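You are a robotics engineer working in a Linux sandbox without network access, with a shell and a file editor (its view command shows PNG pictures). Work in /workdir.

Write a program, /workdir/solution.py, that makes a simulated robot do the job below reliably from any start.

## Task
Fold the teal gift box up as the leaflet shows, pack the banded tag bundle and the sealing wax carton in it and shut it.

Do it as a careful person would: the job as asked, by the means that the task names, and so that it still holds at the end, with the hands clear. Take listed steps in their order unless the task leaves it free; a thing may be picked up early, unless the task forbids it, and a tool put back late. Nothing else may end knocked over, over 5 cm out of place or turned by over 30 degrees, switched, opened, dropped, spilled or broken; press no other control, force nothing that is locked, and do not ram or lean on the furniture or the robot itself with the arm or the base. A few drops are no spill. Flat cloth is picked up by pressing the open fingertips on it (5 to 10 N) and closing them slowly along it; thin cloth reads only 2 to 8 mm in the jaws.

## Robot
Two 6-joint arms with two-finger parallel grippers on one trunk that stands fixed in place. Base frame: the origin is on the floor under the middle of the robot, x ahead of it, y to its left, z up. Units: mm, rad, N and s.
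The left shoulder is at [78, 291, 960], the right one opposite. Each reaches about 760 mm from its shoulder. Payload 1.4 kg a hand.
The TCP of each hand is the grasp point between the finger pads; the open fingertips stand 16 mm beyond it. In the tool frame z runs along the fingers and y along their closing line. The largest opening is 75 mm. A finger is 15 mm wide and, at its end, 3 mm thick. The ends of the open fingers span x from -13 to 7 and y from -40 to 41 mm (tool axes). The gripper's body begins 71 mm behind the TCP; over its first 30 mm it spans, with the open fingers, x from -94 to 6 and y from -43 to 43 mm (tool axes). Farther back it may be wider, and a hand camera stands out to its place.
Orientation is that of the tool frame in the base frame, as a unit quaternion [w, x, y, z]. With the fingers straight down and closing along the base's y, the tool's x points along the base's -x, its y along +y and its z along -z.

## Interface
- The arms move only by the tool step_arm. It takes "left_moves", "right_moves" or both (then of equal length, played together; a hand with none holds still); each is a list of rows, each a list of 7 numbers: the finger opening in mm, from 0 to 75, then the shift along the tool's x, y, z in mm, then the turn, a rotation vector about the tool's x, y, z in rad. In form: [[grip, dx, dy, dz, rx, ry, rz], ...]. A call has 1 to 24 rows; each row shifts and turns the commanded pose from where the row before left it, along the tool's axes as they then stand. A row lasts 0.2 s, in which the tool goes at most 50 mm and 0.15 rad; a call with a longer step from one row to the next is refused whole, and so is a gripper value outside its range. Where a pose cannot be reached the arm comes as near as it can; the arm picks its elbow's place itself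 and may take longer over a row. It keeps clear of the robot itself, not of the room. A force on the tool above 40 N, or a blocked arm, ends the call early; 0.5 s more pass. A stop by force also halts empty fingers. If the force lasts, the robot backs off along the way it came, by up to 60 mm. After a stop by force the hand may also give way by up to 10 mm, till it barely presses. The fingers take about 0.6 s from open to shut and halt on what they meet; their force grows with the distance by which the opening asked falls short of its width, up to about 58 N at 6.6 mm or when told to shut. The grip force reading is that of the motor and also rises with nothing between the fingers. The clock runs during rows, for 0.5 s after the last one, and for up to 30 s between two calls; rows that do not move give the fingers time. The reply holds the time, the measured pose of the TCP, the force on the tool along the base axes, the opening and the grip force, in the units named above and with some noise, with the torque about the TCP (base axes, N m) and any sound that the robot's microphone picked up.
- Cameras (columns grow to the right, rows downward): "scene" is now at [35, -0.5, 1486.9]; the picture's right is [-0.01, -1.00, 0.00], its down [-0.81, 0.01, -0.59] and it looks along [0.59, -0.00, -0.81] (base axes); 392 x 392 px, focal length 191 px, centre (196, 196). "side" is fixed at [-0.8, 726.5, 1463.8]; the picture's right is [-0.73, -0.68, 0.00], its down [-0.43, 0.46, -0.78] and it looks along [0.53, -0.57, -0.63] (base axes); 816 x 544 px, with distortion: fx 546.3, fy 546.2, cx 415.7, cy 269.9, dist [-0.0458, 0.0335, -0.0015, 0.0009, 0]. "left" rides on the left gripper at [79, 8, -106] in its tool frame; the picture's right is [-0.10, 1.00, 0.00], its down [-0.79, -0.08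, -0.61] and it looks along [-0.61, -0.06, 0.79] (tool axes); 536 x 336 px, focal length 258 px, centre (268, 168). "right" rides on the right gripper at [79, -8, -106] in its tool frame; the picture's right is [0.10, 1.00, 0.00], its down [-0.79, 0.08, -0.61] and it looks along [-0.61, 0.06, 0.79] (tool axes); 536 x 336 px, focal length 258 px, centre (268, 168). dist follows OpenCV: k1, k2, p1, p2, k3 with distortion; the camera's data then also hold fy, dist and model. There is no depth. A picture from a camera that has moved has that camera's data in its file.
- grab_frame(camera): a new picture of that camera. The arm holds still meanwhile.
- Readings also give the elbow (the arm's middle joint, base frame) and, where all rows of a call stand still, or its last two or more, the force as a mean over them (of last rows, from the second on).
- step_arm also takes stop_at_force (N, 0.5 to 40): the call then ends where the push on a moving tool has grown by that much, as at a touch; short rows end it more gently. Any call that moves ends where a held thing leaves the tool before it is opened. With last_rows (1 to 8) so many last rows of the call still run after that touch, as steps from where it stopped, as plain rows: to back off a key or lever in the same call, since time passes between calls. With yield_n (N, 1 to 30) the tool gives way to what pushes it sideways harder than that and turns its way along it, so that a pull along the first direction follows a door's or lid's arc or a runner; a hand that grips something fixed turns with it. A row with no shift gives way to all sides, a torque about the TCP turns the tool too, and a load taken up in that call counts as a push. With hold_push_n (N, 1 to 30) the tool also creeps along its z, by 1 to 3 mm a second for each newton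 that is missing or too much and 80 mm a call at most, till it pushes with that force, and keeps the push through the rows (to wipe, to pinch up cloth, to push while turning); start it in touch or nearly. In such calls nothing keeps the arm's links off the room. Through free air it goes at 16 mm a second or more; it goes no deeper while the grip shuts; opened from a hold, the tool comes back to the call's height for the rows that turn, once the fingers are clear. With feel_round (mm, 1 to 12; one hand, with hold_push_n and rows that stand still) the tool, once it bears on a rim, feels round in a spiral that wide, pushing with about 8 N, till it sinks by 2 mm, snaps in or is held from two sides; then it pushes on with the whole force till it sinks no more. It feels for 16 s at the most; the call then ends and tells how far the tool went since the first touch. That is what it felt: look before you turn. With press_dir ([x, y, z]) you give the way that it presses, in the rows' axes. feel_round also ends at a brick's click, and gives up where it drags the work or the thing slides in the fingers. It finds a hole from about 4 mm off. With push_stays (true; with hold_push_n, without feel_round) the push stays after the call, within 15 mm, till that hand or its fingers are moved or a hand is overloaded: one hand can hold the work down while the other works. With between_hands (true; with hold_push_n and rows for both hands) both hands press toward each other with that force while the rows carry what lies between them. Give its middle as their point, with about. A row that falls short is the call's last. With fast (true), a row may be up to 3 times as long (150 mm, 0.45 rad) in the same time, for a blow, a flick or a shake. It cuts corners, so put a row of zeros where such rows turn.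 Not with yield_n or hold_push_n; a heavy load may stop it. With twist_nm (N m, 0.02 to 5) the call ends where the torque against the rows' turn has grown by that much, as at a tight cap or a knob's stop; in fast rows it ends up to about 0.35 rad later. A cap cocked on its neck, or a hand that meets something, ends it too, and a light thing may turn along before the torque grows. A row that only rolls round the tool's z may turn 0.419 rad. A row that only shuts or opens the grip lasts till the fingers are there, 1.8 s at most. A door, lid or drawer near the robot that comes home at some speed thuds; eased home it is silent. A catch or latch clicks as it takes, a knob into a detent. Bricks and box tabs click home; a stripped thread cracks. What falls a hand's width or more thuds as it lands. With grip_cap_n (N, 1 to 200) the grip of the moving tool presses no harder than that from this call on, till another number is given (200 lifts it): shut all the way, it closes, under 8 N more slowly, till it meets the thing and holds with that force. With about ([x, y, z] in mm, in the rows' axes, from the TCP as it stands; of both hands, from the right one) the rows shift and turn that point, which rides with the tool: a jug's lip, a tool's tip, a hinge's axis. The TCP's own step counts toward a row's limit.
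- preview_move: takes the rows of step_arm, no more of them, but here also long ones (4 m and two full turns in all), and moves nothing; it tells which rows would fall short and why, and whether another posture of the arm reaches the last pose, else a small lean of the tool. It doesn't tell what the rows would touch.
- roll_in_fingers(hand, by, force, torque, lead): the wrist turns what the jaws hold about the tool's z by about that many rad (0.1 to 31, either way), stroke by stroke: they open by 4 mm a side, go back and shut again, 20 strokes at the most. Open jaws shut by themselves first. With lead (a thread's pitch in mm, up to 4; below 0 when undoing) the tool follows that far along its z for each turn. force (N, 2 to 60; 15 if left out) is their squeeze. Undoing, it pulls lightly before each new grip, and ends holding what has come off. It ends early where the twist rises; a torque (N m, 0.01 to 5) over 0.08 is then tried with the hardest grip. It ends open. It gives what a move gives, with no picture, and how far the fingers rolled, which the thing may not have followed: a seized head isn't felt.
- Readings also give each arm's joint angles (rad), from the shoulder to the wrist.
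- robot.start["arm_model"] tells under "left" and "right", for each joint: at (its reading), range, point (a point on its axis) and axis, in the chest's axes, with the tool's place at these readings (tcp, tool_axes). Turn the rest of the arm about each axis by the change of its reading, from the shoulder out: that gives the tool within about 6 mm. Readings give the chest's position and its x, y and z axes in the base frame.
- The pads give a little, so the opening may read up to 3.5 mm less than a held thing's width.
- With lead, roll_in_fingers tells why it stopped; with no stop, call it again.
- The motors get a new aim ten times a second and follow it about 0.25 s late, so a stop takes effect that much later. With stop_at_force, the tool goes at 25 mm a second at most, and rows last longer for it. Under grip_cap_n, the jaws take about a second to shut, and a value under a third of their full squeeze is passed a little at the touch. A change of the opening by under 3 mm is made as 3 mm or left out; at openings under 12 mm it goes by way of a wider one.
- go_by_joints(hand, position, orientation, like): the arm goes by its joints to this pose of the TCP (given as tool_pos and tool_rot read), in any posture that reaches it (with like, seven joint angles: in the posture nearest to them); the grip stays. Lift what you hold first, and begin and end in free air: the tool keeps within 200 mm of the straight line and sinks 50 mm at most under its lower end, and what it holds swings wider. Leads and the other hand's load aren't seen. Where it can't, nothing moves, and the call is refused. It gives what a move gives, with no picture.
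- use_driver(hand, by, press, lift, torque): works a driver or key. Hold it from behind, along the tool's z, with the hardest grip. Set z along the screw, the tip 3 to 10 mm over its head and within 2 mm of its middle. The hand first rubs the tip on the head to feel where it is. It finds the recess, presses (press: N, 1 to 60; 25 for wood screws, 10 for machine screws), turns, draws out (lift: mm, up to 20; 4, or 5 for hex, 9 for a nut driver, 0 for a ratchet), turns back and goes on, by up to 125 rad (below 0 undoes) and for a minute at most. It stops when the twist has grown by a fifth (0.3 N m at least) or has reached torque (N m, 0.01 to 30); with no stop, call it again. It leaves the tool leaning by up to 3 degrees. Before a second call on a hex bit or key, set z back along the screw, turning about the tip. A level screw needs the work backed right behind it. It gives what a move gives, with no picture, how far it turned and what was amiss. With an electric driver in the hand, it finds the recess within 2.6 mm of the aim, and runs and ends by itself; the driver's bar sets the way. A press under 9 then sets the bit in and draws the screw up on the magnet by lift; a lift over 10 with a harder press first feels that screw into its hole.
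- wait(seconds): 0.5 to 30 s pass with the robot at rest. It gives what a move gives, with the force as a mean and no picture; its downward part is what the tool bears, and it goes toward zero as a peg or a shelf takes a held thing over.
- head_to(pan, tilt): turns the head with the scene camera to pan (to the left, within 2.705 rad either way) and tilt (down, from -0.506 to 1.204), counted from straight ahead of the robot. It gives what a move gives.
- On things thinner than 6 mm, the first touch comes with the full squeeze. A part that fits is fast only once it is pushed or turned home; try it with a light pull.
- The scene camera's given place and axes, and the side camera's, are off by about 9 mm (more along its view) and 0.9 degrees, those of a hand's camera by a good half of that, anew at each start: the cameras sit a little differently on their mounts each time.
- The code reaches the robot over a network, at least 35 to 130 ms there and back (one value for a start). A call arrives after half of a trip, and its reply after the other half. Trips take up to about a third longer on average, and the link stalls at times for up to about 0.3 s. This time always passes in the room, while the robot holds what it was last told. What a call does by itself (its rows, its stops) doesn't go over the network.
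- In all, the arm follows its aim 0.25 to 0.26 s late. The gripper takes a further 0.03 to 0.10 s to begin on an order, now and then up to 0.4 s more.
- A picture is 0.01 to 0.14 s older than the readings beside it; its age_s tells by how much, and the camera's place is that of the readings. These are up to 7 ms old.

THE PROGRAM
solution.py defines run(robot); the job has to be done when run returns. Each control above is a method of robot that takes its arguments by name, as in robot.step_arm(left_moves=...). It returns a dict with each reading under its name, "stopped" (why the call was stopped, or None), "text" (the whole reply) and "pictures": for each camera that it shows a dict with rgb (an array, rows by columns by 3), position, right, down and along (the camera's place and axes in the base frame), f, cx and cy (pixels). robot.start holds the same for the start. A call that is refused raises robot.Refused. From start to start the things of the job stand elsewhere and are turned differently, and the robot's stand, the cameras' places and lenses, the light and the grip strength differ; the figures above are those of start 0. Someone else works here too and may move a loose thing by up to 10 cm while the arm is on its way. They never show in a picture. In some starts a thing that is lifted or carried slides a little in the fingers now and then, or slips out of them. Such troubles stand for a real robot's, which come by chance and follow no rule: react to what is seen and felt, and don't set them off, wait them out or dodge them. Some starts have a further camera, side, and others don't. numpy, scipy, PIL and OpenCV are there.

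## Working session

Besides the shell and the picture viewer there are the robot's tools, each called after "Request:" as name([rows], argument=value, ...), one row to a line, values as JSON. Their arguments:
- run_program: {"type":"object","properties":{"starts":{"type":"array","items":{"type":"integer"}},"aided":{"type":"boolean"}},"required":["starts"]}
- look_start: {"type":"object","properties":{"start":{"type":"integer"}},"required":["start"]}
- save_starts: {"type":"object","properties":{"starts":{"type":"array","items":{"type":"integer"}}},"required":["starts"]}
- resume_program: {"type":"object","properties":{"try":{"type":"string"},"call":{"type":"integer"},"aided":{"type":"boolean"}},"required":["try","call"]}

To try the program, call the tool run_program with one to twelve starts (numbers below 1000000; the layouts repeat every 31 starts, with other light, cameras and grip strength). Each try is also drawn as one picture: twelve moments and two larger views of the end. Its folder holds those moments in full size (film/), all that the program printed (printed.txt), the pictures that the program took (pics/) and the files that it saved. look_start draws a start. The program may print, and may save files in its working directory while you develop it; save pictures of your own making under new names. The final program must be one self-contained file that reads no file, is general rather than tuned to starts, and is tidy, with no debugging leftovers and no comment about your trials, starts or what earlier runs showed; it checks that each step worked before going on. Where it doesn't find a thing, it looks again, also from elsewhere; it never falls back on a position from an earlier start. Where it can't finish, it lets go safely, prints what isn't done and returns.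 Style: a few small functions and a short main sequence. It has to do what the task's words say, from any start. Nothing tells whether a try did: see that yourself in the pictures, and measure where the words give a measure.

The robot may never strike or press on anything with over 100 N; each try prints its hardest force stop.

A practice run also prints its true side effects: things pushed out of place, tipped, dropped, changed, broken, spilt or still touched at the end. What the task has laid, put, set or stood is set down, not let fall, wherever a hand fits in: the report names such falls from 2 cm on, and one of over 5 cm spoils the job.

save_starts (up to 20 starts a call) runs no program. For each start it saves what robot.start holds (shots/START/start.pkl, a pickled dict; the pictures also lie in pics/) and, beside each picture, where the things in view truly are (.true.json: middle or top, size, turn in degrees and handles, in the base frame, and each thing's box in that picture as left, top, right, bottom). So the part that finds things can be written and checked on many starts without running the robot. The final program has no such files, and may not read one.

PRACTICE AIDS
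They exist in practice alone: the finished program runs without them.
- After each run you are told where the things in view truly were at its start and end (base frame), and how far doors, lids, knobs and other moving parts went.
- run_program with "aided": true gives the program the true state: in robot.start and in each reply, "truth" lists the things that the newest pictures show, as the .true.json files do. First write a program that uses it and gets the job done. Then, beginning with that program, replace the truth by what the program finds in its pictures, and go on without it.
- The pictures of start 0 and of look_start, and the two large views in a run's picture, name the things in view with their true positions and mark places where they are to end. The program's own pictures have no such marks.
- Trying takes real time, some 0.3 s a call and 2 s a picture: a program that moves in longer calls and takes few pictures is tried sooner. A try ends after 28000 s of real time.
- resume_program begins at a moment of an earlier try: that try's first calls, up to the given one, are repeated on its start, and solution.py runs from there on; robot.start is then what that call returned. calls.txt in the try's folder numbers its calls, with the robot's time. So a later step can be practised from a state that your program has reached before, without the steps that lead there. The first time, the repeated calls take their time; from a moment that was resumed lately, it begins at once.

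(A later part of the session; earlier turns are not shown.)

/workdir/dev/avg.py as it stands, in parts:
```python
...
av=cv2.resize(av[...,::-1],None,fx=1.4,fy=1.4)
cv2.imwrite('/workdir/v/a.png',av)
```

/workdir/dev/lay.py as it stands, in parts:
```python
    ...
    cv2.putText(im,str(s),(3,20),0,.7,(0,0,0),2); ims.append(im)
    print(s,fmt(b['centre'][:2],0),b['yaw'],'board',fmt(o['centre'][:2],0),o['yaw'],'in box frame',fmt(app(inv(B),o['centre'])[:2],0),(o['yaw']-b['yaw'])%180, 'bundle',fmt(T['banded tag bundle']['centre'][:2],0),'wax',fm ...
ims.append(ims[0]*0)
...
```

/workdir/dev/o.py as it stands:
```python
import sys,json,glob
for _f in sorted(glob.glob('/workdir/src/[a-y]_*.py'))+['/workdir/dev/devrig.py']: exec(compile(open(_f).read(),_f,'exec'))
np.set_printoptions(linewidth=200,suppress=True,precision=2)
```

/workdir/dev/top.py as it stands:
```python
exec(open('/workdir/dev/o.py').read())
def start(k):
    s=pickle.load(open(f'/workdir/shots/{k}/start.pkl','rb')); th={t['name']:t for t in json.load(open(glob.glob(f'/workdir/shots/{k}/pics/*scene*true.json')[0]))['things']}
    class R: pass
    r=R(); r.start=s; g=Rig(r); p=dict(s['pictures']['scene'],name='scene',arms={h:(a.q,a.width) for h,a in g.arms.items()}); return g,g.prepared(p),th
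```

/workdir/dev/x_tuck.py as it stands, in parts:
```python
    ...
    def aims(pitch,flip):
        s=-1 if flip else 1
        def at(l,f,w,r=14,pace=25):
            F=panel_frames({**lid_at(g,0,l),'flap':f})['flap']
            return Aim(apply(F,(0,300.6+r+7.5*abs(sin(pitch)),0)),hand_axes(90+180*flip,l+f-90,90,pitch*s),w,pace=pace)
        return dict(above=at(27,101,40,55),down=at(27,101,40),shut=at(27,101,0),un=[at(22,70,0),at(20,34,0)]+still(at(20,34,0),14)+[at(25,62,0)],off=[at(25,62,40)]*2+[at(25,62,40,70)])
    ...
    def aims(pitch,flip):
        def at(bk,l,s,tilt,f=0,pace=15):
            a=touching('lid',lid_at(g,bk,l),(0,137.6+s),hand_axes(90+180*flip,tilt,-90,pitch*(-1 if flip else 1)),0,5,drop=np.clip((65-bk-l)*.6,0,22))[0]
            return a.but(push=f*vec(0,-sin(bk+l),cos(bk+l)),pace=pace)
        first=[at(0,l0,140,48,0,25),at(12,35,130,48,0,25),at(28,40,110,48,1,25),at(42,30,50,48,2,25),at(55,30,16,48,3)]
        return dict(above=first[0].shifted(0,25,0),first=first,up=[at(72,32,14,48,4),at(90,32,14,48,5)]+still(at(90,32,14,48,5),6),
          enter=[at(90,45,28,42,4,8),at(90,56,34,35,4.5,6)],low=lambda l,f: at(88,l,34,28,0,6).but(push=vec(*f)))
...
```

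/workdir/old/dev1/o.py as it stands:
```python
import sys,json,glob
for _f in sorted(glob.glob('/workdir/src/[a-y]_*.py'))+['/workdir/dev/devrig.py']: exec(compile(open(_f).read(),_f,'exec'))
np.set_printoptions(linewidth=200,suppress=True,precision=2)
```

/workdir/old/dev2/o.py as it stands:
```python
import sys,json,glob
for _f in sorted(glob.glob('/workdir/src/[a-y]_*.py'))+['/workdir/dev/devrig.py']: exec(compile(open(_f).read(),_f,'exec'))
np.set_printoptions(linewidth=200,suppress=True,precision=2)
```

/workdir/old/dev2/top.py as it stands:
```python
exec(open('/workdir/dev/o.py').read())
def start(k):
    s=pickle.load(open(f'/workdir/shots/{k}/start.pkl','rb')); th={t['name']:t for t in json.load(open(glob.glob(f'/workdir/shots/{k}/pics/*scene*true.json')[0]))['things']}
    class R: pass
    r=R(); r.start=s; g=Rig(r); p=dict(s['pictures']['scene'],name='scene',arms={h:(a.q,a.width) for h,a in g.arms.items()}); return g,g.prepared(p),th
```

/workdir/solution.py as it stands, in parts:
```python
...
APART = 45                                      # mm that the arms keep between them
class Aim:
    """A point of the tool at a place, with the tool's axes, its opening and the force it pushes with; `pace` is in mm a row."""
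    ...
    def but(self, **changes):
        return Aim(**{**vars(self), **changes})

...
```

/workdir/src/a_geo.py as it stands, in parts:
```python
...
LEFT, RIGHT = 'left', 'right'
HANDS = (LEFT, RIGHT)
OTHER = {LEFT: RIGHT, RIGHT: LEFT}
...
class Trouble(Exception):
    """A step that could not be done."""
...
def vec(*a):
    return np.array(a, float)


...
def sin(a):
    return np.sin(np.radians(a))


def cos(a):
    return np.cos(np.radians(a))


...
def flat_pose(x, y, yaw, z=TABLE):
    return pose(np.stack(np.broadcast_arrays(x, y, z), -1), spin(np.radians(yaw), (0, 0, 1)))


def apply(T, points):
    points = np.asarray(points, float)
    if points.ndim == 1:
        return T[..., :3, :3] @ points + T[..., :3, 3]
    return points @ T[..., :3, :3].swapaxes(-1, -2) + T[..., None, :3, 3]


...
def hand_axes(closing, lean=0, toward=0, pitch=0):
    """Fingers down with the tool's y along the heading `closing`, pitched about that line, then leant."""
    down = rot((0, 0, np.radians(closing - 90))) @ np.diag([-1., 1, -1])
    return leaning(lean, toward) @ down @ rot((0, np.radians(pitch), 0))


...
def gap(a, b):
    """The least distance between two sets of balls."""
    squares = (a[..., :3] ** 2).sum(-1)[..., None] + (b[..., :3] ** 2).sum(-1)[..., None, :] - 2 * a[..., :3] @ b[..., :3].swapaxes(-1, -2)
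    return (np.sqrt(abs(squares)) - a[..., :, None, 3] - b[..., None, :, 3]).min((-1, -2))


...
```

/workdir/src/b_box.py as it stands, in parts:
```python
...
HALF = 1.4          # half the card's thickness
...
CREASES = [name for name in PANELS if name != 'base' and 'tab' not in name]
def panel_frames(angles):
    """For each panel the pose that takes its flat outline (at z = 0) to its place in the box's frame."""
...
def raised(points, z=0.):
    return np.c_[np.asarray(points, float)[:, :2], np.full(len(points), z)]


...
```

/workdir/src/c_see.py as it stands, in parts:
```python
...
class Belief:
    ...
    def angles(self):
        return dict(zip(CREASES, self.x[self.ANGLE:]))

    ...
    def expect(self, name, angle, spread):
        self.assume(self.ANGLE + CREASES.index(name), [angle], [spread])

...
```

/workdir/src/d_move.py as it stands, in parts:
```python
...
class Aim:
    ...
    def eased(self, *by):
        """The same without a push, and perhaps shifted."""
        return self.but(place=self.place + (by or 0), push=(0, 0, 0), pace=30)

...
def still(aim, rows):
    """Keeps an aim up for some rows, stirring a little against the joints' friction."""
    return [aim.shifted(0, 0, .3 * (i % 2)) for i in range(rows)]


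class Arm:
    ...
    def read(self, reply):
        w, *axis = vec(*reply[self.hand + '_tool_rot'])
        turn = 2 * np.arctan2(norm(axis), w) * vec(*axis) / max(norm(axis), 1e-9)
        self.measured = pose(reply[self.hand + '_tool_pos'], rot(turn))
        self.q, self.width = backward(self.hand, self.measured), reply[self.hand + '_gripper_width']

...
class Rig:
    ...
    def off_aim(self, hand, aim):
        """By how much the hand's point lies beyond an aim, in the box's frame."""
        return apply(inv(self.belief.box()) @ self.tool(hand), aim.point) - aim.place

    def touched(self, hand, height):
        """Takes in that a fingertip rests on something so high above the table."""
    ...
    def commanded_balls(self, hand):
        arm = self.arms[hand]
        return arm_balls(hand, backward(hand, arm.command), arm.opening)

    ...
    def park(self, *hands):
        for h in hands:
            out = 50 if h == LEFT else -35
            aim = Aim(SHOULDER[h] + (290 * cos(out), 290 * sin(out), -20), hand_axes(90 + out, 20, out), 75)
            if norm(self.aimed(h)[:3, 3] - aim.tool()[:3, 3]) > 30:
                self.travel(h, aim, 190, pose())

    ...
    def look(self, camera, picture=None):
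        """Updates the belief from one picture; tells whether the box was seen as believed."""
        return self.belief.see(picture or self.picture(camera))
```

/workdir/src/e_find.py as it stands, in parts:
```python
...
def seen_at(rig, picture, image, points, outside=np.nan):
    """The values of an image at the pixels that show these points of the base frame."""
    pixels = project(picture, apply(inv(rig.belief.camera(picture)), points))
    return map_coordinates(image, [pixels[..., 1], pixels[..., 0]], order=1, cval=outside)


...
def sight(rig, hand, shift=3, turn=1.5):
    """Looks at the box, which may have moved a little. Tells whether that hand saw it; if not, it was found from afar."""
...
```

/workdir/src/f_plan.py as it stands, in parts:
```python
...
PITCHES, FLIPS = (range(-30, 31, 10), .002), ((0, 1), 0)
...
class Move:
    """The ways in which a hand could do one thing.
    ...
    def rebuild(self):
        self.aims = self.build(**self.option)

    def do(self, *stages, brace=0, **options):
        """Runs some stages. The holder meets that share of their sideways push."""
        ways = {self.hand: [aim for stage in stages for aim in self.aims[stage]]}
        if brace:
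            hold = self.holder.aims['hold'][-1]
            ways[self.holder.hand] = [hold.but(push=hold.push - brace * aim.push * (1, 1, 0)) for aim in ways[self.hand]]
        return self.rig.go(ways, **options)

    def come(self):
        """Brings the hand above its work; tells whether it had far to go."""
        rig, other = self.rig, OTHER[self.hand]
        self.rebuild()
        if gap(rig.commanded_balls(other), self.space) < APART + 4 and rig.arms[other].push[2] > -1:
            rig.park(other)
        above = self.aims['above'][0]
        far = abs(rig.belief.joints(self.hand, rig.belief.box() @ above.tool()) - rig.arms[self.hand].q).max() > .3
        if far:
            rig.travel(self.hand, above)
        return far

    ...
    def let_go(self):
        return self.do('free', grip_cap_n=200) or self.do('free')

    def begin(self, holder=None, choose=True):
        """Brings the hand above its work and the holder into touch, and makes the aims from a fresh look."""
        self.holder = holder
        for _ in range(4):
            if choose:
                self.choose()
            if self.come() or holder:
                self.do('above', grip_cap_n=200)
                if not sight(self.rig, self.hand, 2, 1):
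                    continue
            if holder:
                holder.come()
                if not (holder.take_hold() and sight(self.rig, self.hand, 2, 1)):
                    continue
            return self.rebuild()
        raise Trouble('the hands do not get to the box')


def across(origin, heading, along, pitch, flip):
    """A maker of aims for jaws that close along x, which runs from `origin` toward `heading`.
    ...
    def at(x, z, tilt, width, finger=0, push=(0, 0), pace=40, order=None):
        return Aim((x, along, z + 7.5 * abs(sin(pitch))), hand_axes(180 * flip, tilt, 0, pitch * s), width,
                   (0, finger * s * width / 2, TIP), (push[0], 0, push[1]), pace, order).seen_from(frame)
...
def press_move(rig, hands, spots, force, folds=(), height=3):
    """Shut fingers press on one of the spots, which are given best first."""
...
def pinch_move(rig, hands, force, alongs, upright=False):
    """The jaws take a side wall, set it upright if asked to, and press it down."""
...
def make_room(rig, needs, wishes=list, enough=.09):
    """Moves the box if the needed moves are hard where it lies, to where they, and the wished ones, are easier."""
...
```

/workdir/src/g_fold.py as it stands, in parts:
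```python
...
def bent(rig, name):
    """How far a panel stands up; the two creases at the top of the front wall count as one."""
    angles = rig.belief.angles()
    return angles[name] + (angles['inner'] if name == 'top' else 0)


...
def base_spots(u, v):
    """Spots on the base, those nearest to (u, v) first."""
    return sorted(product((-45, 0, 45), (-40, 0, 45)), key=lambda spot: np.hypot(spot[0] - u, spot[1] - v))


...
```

```bash
cd /workdir; grep -h "heard" runs/03*/printed.txt | head -5; python3 - <<'E'
s=open('src/f_plan.py').read()
s=s.replace('''        rig, other = self.rig, OTHER[self.hand]
        self.rebuild()
        if gap(rig.commanded_balls(other), self.space) < APART + 4 and rig.arms[other].push[2] > -1:
            rig.park(other)
        above = self.aims['above'][0]''','''        self.rebuild()
        rig, above = self.rig, self.aims['above'][0]''')
s=s.replace('''            if self.come() or holder:
''','''            if gap(self.rig.commanded_balls(OTHER[self.hand]), self.space) < APART + 4:
                self.rig.park(OTHER[self.hand])
            if self.come() or holder:
''')
s=s.replace('''    def come(self):''','''    def insist(self, stage, way, most, brace=0):
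        """Pushes harder or softer along a way, by `most` N at most, till the hand is where that stage ends."""
        aim, more = self.aims[stage][-1], 0
        for _ in range(3):
            short = -self.rig.off_aim(self.hand, aim) @ way
            if self.holder:
                short += (self.rig.off_aim(self.holder.hand, self.holder.aims['hold'][-1]) - self.holder.landed) @ way
            if abs(short) < 2 or abs(more) >= most:
                break
            more = np.clip(more + np.clip(.2 * short, -2.5, 2.5), -most, most)
            self.aims['more'] = still(aim.but(push=aim.push + more * vec(*way)), 2)
            self.do('more', brace=brace)
        return more * vec(*way)

    def come(self):''')
s=s.replace('''            return self.rebuild()
''','''                holder.landed = self.rig.off_aim(holder.hand, holder.aims['hold'][-1])
            return self.rebuild()
''')
open('src/f_plan.py','w').write(s)
E
cat > src/h_front.py <<'E'


# ---------------------------------------------------------------- the front wall

FRONT = ('front', 'top', 'inner')
LOCKED = {'near': 90, 'far': 90, 'near front ear': 90, 'far front ear': 90, 'front': 90, 'top': 85, 'inner': 95}


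def behind_front(at, angle, radius, force, inward=0, pace=12):
    """The lower of two leaning fingertips on the front wall's outer face."""
    push = (force * sin(angle) + inward * cos(angle), force * cos(angle) - inward * sin(angle))
    return at(-radius * cos(angle) - HALF * sin(angle), max(HALF + radius * sin(angle) - HALF * cos(angle), 2), 55, 75, -1, push, pace)


def front_move(rig, build, folds):
    return Move(rig, (RIGHT,), lambda **option: build(across((0, -86.6), 90, **option), rig.belief.angles()), ('base', *FRONT), folds,
                along=((0, -12, 12), .0005), pitch=(range(-40, 41, 10), .002), flip=FLIPS)


def raise_aims(at, angles):
    """A fingertip wedges in under the front wall's top and swings the wall upright."""
    clear = min(apply(panel_frames(angles)['inner'], (0, -195, 0))[1] + 86.6 - 14, -73)
    swing = [behind_front(at, a, 44, (6.4 * np.clip(a - angles['front'], 0, .5 * a) + 2.5 * max(a - 70, 0)) / 44, 3)
             for a in (12, 28, 46, 64, 80, 94)]
    return dict(above=[at(clear, 62, 55, 75, -1)],
                land=[at(clear, 14, 55, 75, -1, pace=25), at(-72, 9, 55, 75, -1), at(-72, 1, 55, 75, -1, (0, -5), 5)],
                swing=[at(-56, 1.5, 55, 75, -1, (2, -2), 10), at(-47, 2, 55, 75, -1, (4, -.5), 5), *swing],
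                free=[behind_front(at, 70, 44, 2, pace=25), behind_front(at, 48, 44, 0, pace=25), at(-58, 50, 55, 75, -1), at(-62, 66, 55, 75, -1)])


def roll_aims(at, angles):
    """The lower fingertip holds the front wall upright while the upper one turns the inner wall down over the ears."""
    rest = angles['front']
    force, first = (6.4 * (90 - rest) + 50) / 31, behind_front(at, rest, 31, 0)
    rolling = [at(-HALF, z, tilt, width, -1, (share * force + 2, -down), 14) for z, tilt, width, share, down in (
        (32, 55, 58, 1, 0), (32, 44, 51, .9, 3), (32, 34, 46, .7, 9), (27, 28, 42, .6, 11), (22, 22, 37, .55, 11), (18, 18, 24, .45, 8), (17, 8, 15, .3, 4))]

    def pinched(tilt):
        return at(-HALF, 16, tilt, 9, -1, (2, -2), 20, 0)
    return dict(above=[first.eased(0, -36, 50)], near=[first.eased(0, -33, 23), first.eased(0, -6, 4)],
                push=[behind_front(at, rest + t * (90 - rest), 31, t * force) for t in (0, .33, .67, 1)] + still(behind_front(at, 90, 31, force + 3), 2),
                roll=rolling, pinch=[pinched(0)], wiggle=[pinched(7), pinched(-7), pinched(0)],
                free=[*[at(3, 17, 0, 44)] * 2, at(3, 76, 0, 44)])


def raise_move(rig):
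    return front_move(rig, raise_aims, {'swing': {'front': 90}, 'free': {'front': 50}})


def roll_move(rig):
    return front_move(rig, roll_aims, {'push': {**LOCKED, 'top': 38, 'inner': 22}, **dict.fromkeys(('roll', 'pinch', 'wiggle', 'free'), LOCKED)})


def side_holder(rig):
    return pinch_move(rig, (LEFT,), 20, ((0, 20, 40), 0), True)


def click_move(rig):
    def build(flip, pitch, lean):
        aim = Aim((0, -83.3, 56), hand_axes(180 * flip, lean, 0, pitch), 36, push=(0, 0, -24), pace=8)
        return dict(above=[aim.eased(0, 0, 28)], press=[aim.eased(0, 0, 6), aim.but(push=(0, 0, -6)), *still(aim, 4)],
                    harder=still(aim.but(push=(0, 0, -31)), 4), free=[aim.eased(), aim.eased(0, 0, 28)])
    return Move(rig, HANDS, build, CREASES, flip=FLIPS, pitch=PITCHES, lean=(range(-20, 21, 10), .004))


def expect_all(rig, angles, spread):
    for name, angle in angles.items():
        rig.belief.expect(name, angle, spread)


def raise_front(rig):
    for _ in range(4):
        if rig.belief.angles()['front'] > 42:
            return
        move = raise_move(rig)
        move.begin(press_move(rig, (LEFT,), base_spots(0, 20), 20, {'front': 95}))
        if move.do('above', 'land'):
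            rig.touched(RIGHT, 0)
        if move.do('swing', brace=.7):
            move.insist('swing', (0, 1, 0), 5, .7)
        move.aims['keep'] = still(move.aims.get('more', move.aims['swing'])[-1], 5)
        move.do('keep', 'free', brace=.7) or move.let_go()
        move.holder.let_go()
        rig.belief.expect('front', 40, 16)
        sight(rig, RIGHT, 6, 3)
    raise Trouble('the front wall does not come up')


def roll_over(rig):
    """Turns the inner wall down; tells whether it stays."""
    move, before = roll_move(rig), rig.belief.angles()
    move.begin(side_holder(rig))
    rolled = move.do('above', 'near', 'push', brace=.7, grip_cap_n=32) and move.do('roll', brace=.7)
    if rolled and rig.arms[RIGHT].width < 26:
        move.do('pinch', grip_cap_n=200)
        move.do('wiggle')
    rolled = rolled and 4 < rig.arms[RIGHT].width < 17
    if not rolled:
        move.aims['free'] = [aim.eased() for aim in (*move.aims['roll'][::-2], *move.aims['push'][3::-3], *move.aims['near'][::-1], *move.aims['above'])]
    move.let_go()
    move.holder.let_go()
    if rolled:
        expect_all(rig, LOCKED, 4)
    else:
        expect_all(rig, {'front': 55, 'top': 50, 'inner': 35, 'near front ear': 75, 'far front ear': 75}, 12)
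    if not sight(rig, RIGHT, 7, 4):
        expect_all(rig, {name: before[name] for name in FRONT}, 25)
        rig.look('scene')
    return rig.belief.angles()['front'] > 78 and bent(rig, 'top') > 155


def lock_front(rig):
    rig.heard = ''
    for _ in range(4):
        make_room(rig, [roll_move(rig), side_holder(rig)], enough=.02)
        if roll_over(rig):
            break
    else:
        raise Trouble('the inner wall does not stay down')
    for attempt in range(4):
        move = click_move(rig)
        move.begin()
        move.do('above', 'press', *['harder'] * (attempt > 0), 'free') or move.let_go()
        sight(rig, move.hand)
        if 'click' in rig.heard:
            return expect_all(rig, LOCKED, 1)
    raise Trouble("the inner wall's tabs do not click home")
E
python3 - <<'E'
exec(open('/workdir/dev/top.py').read().replace("exec(open('/workdir/dev/o.py').read())",open('/workdir/dev/o.py').read()))
import glob
ims=[]
for k in (0,2,5,8,13,19,23,27):
    g,p,th=start(k)
    row=[]
    for n in ('banded tag bundle','sealing wax carton'):
        t=th[n]; c=t.get('centre') or t['top']
        uv=np.indices((130,80)).reshape(2,-1).T*1.-(65,40)
        pts=apply(flat_pose(c[0],c[1],t['yaw'],772),raised(uv))
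        row.append(np.dstack([seen_at(g,p,p['rgb'][...,i].astype(float),pts,0).reshape(130,80) for i in (2,1,0)]))
    ims.append(np.hstack(row))
cv2.imwrite('/workdir/v/a.png',cv2.resize(np.vstack([np.hstack(ims[:4]),np.hstack(ims[4:])]).astype(np.uint8),None,fx=2,fy=2))
E
ls runs/03*/pics/*right*.png | wc -l; ls shots/0/pics
```

```text
press 30.0 0.0 [0.9, 4.6, 11.6] [416.0, 89.6, 826.0] [90.1, 80.5, 98.6] ["right joints allow a turn about the tool's z of", 'chest position', 'chest axes', 'head pan, tilt', 'heard', 'stops so far', 'truth', 'pictures'] 900
0
000_left.json
000_left.png
000_left.true.json
000_right.json
000_right.png
000_right.true.json
000_scene.json
000_scene.png
000_scene.true.json
000_side.json
000_side.png
000_side.true.jsonls: cannot access 'runs/03*/pics/*right*.png': No such file or directory
```

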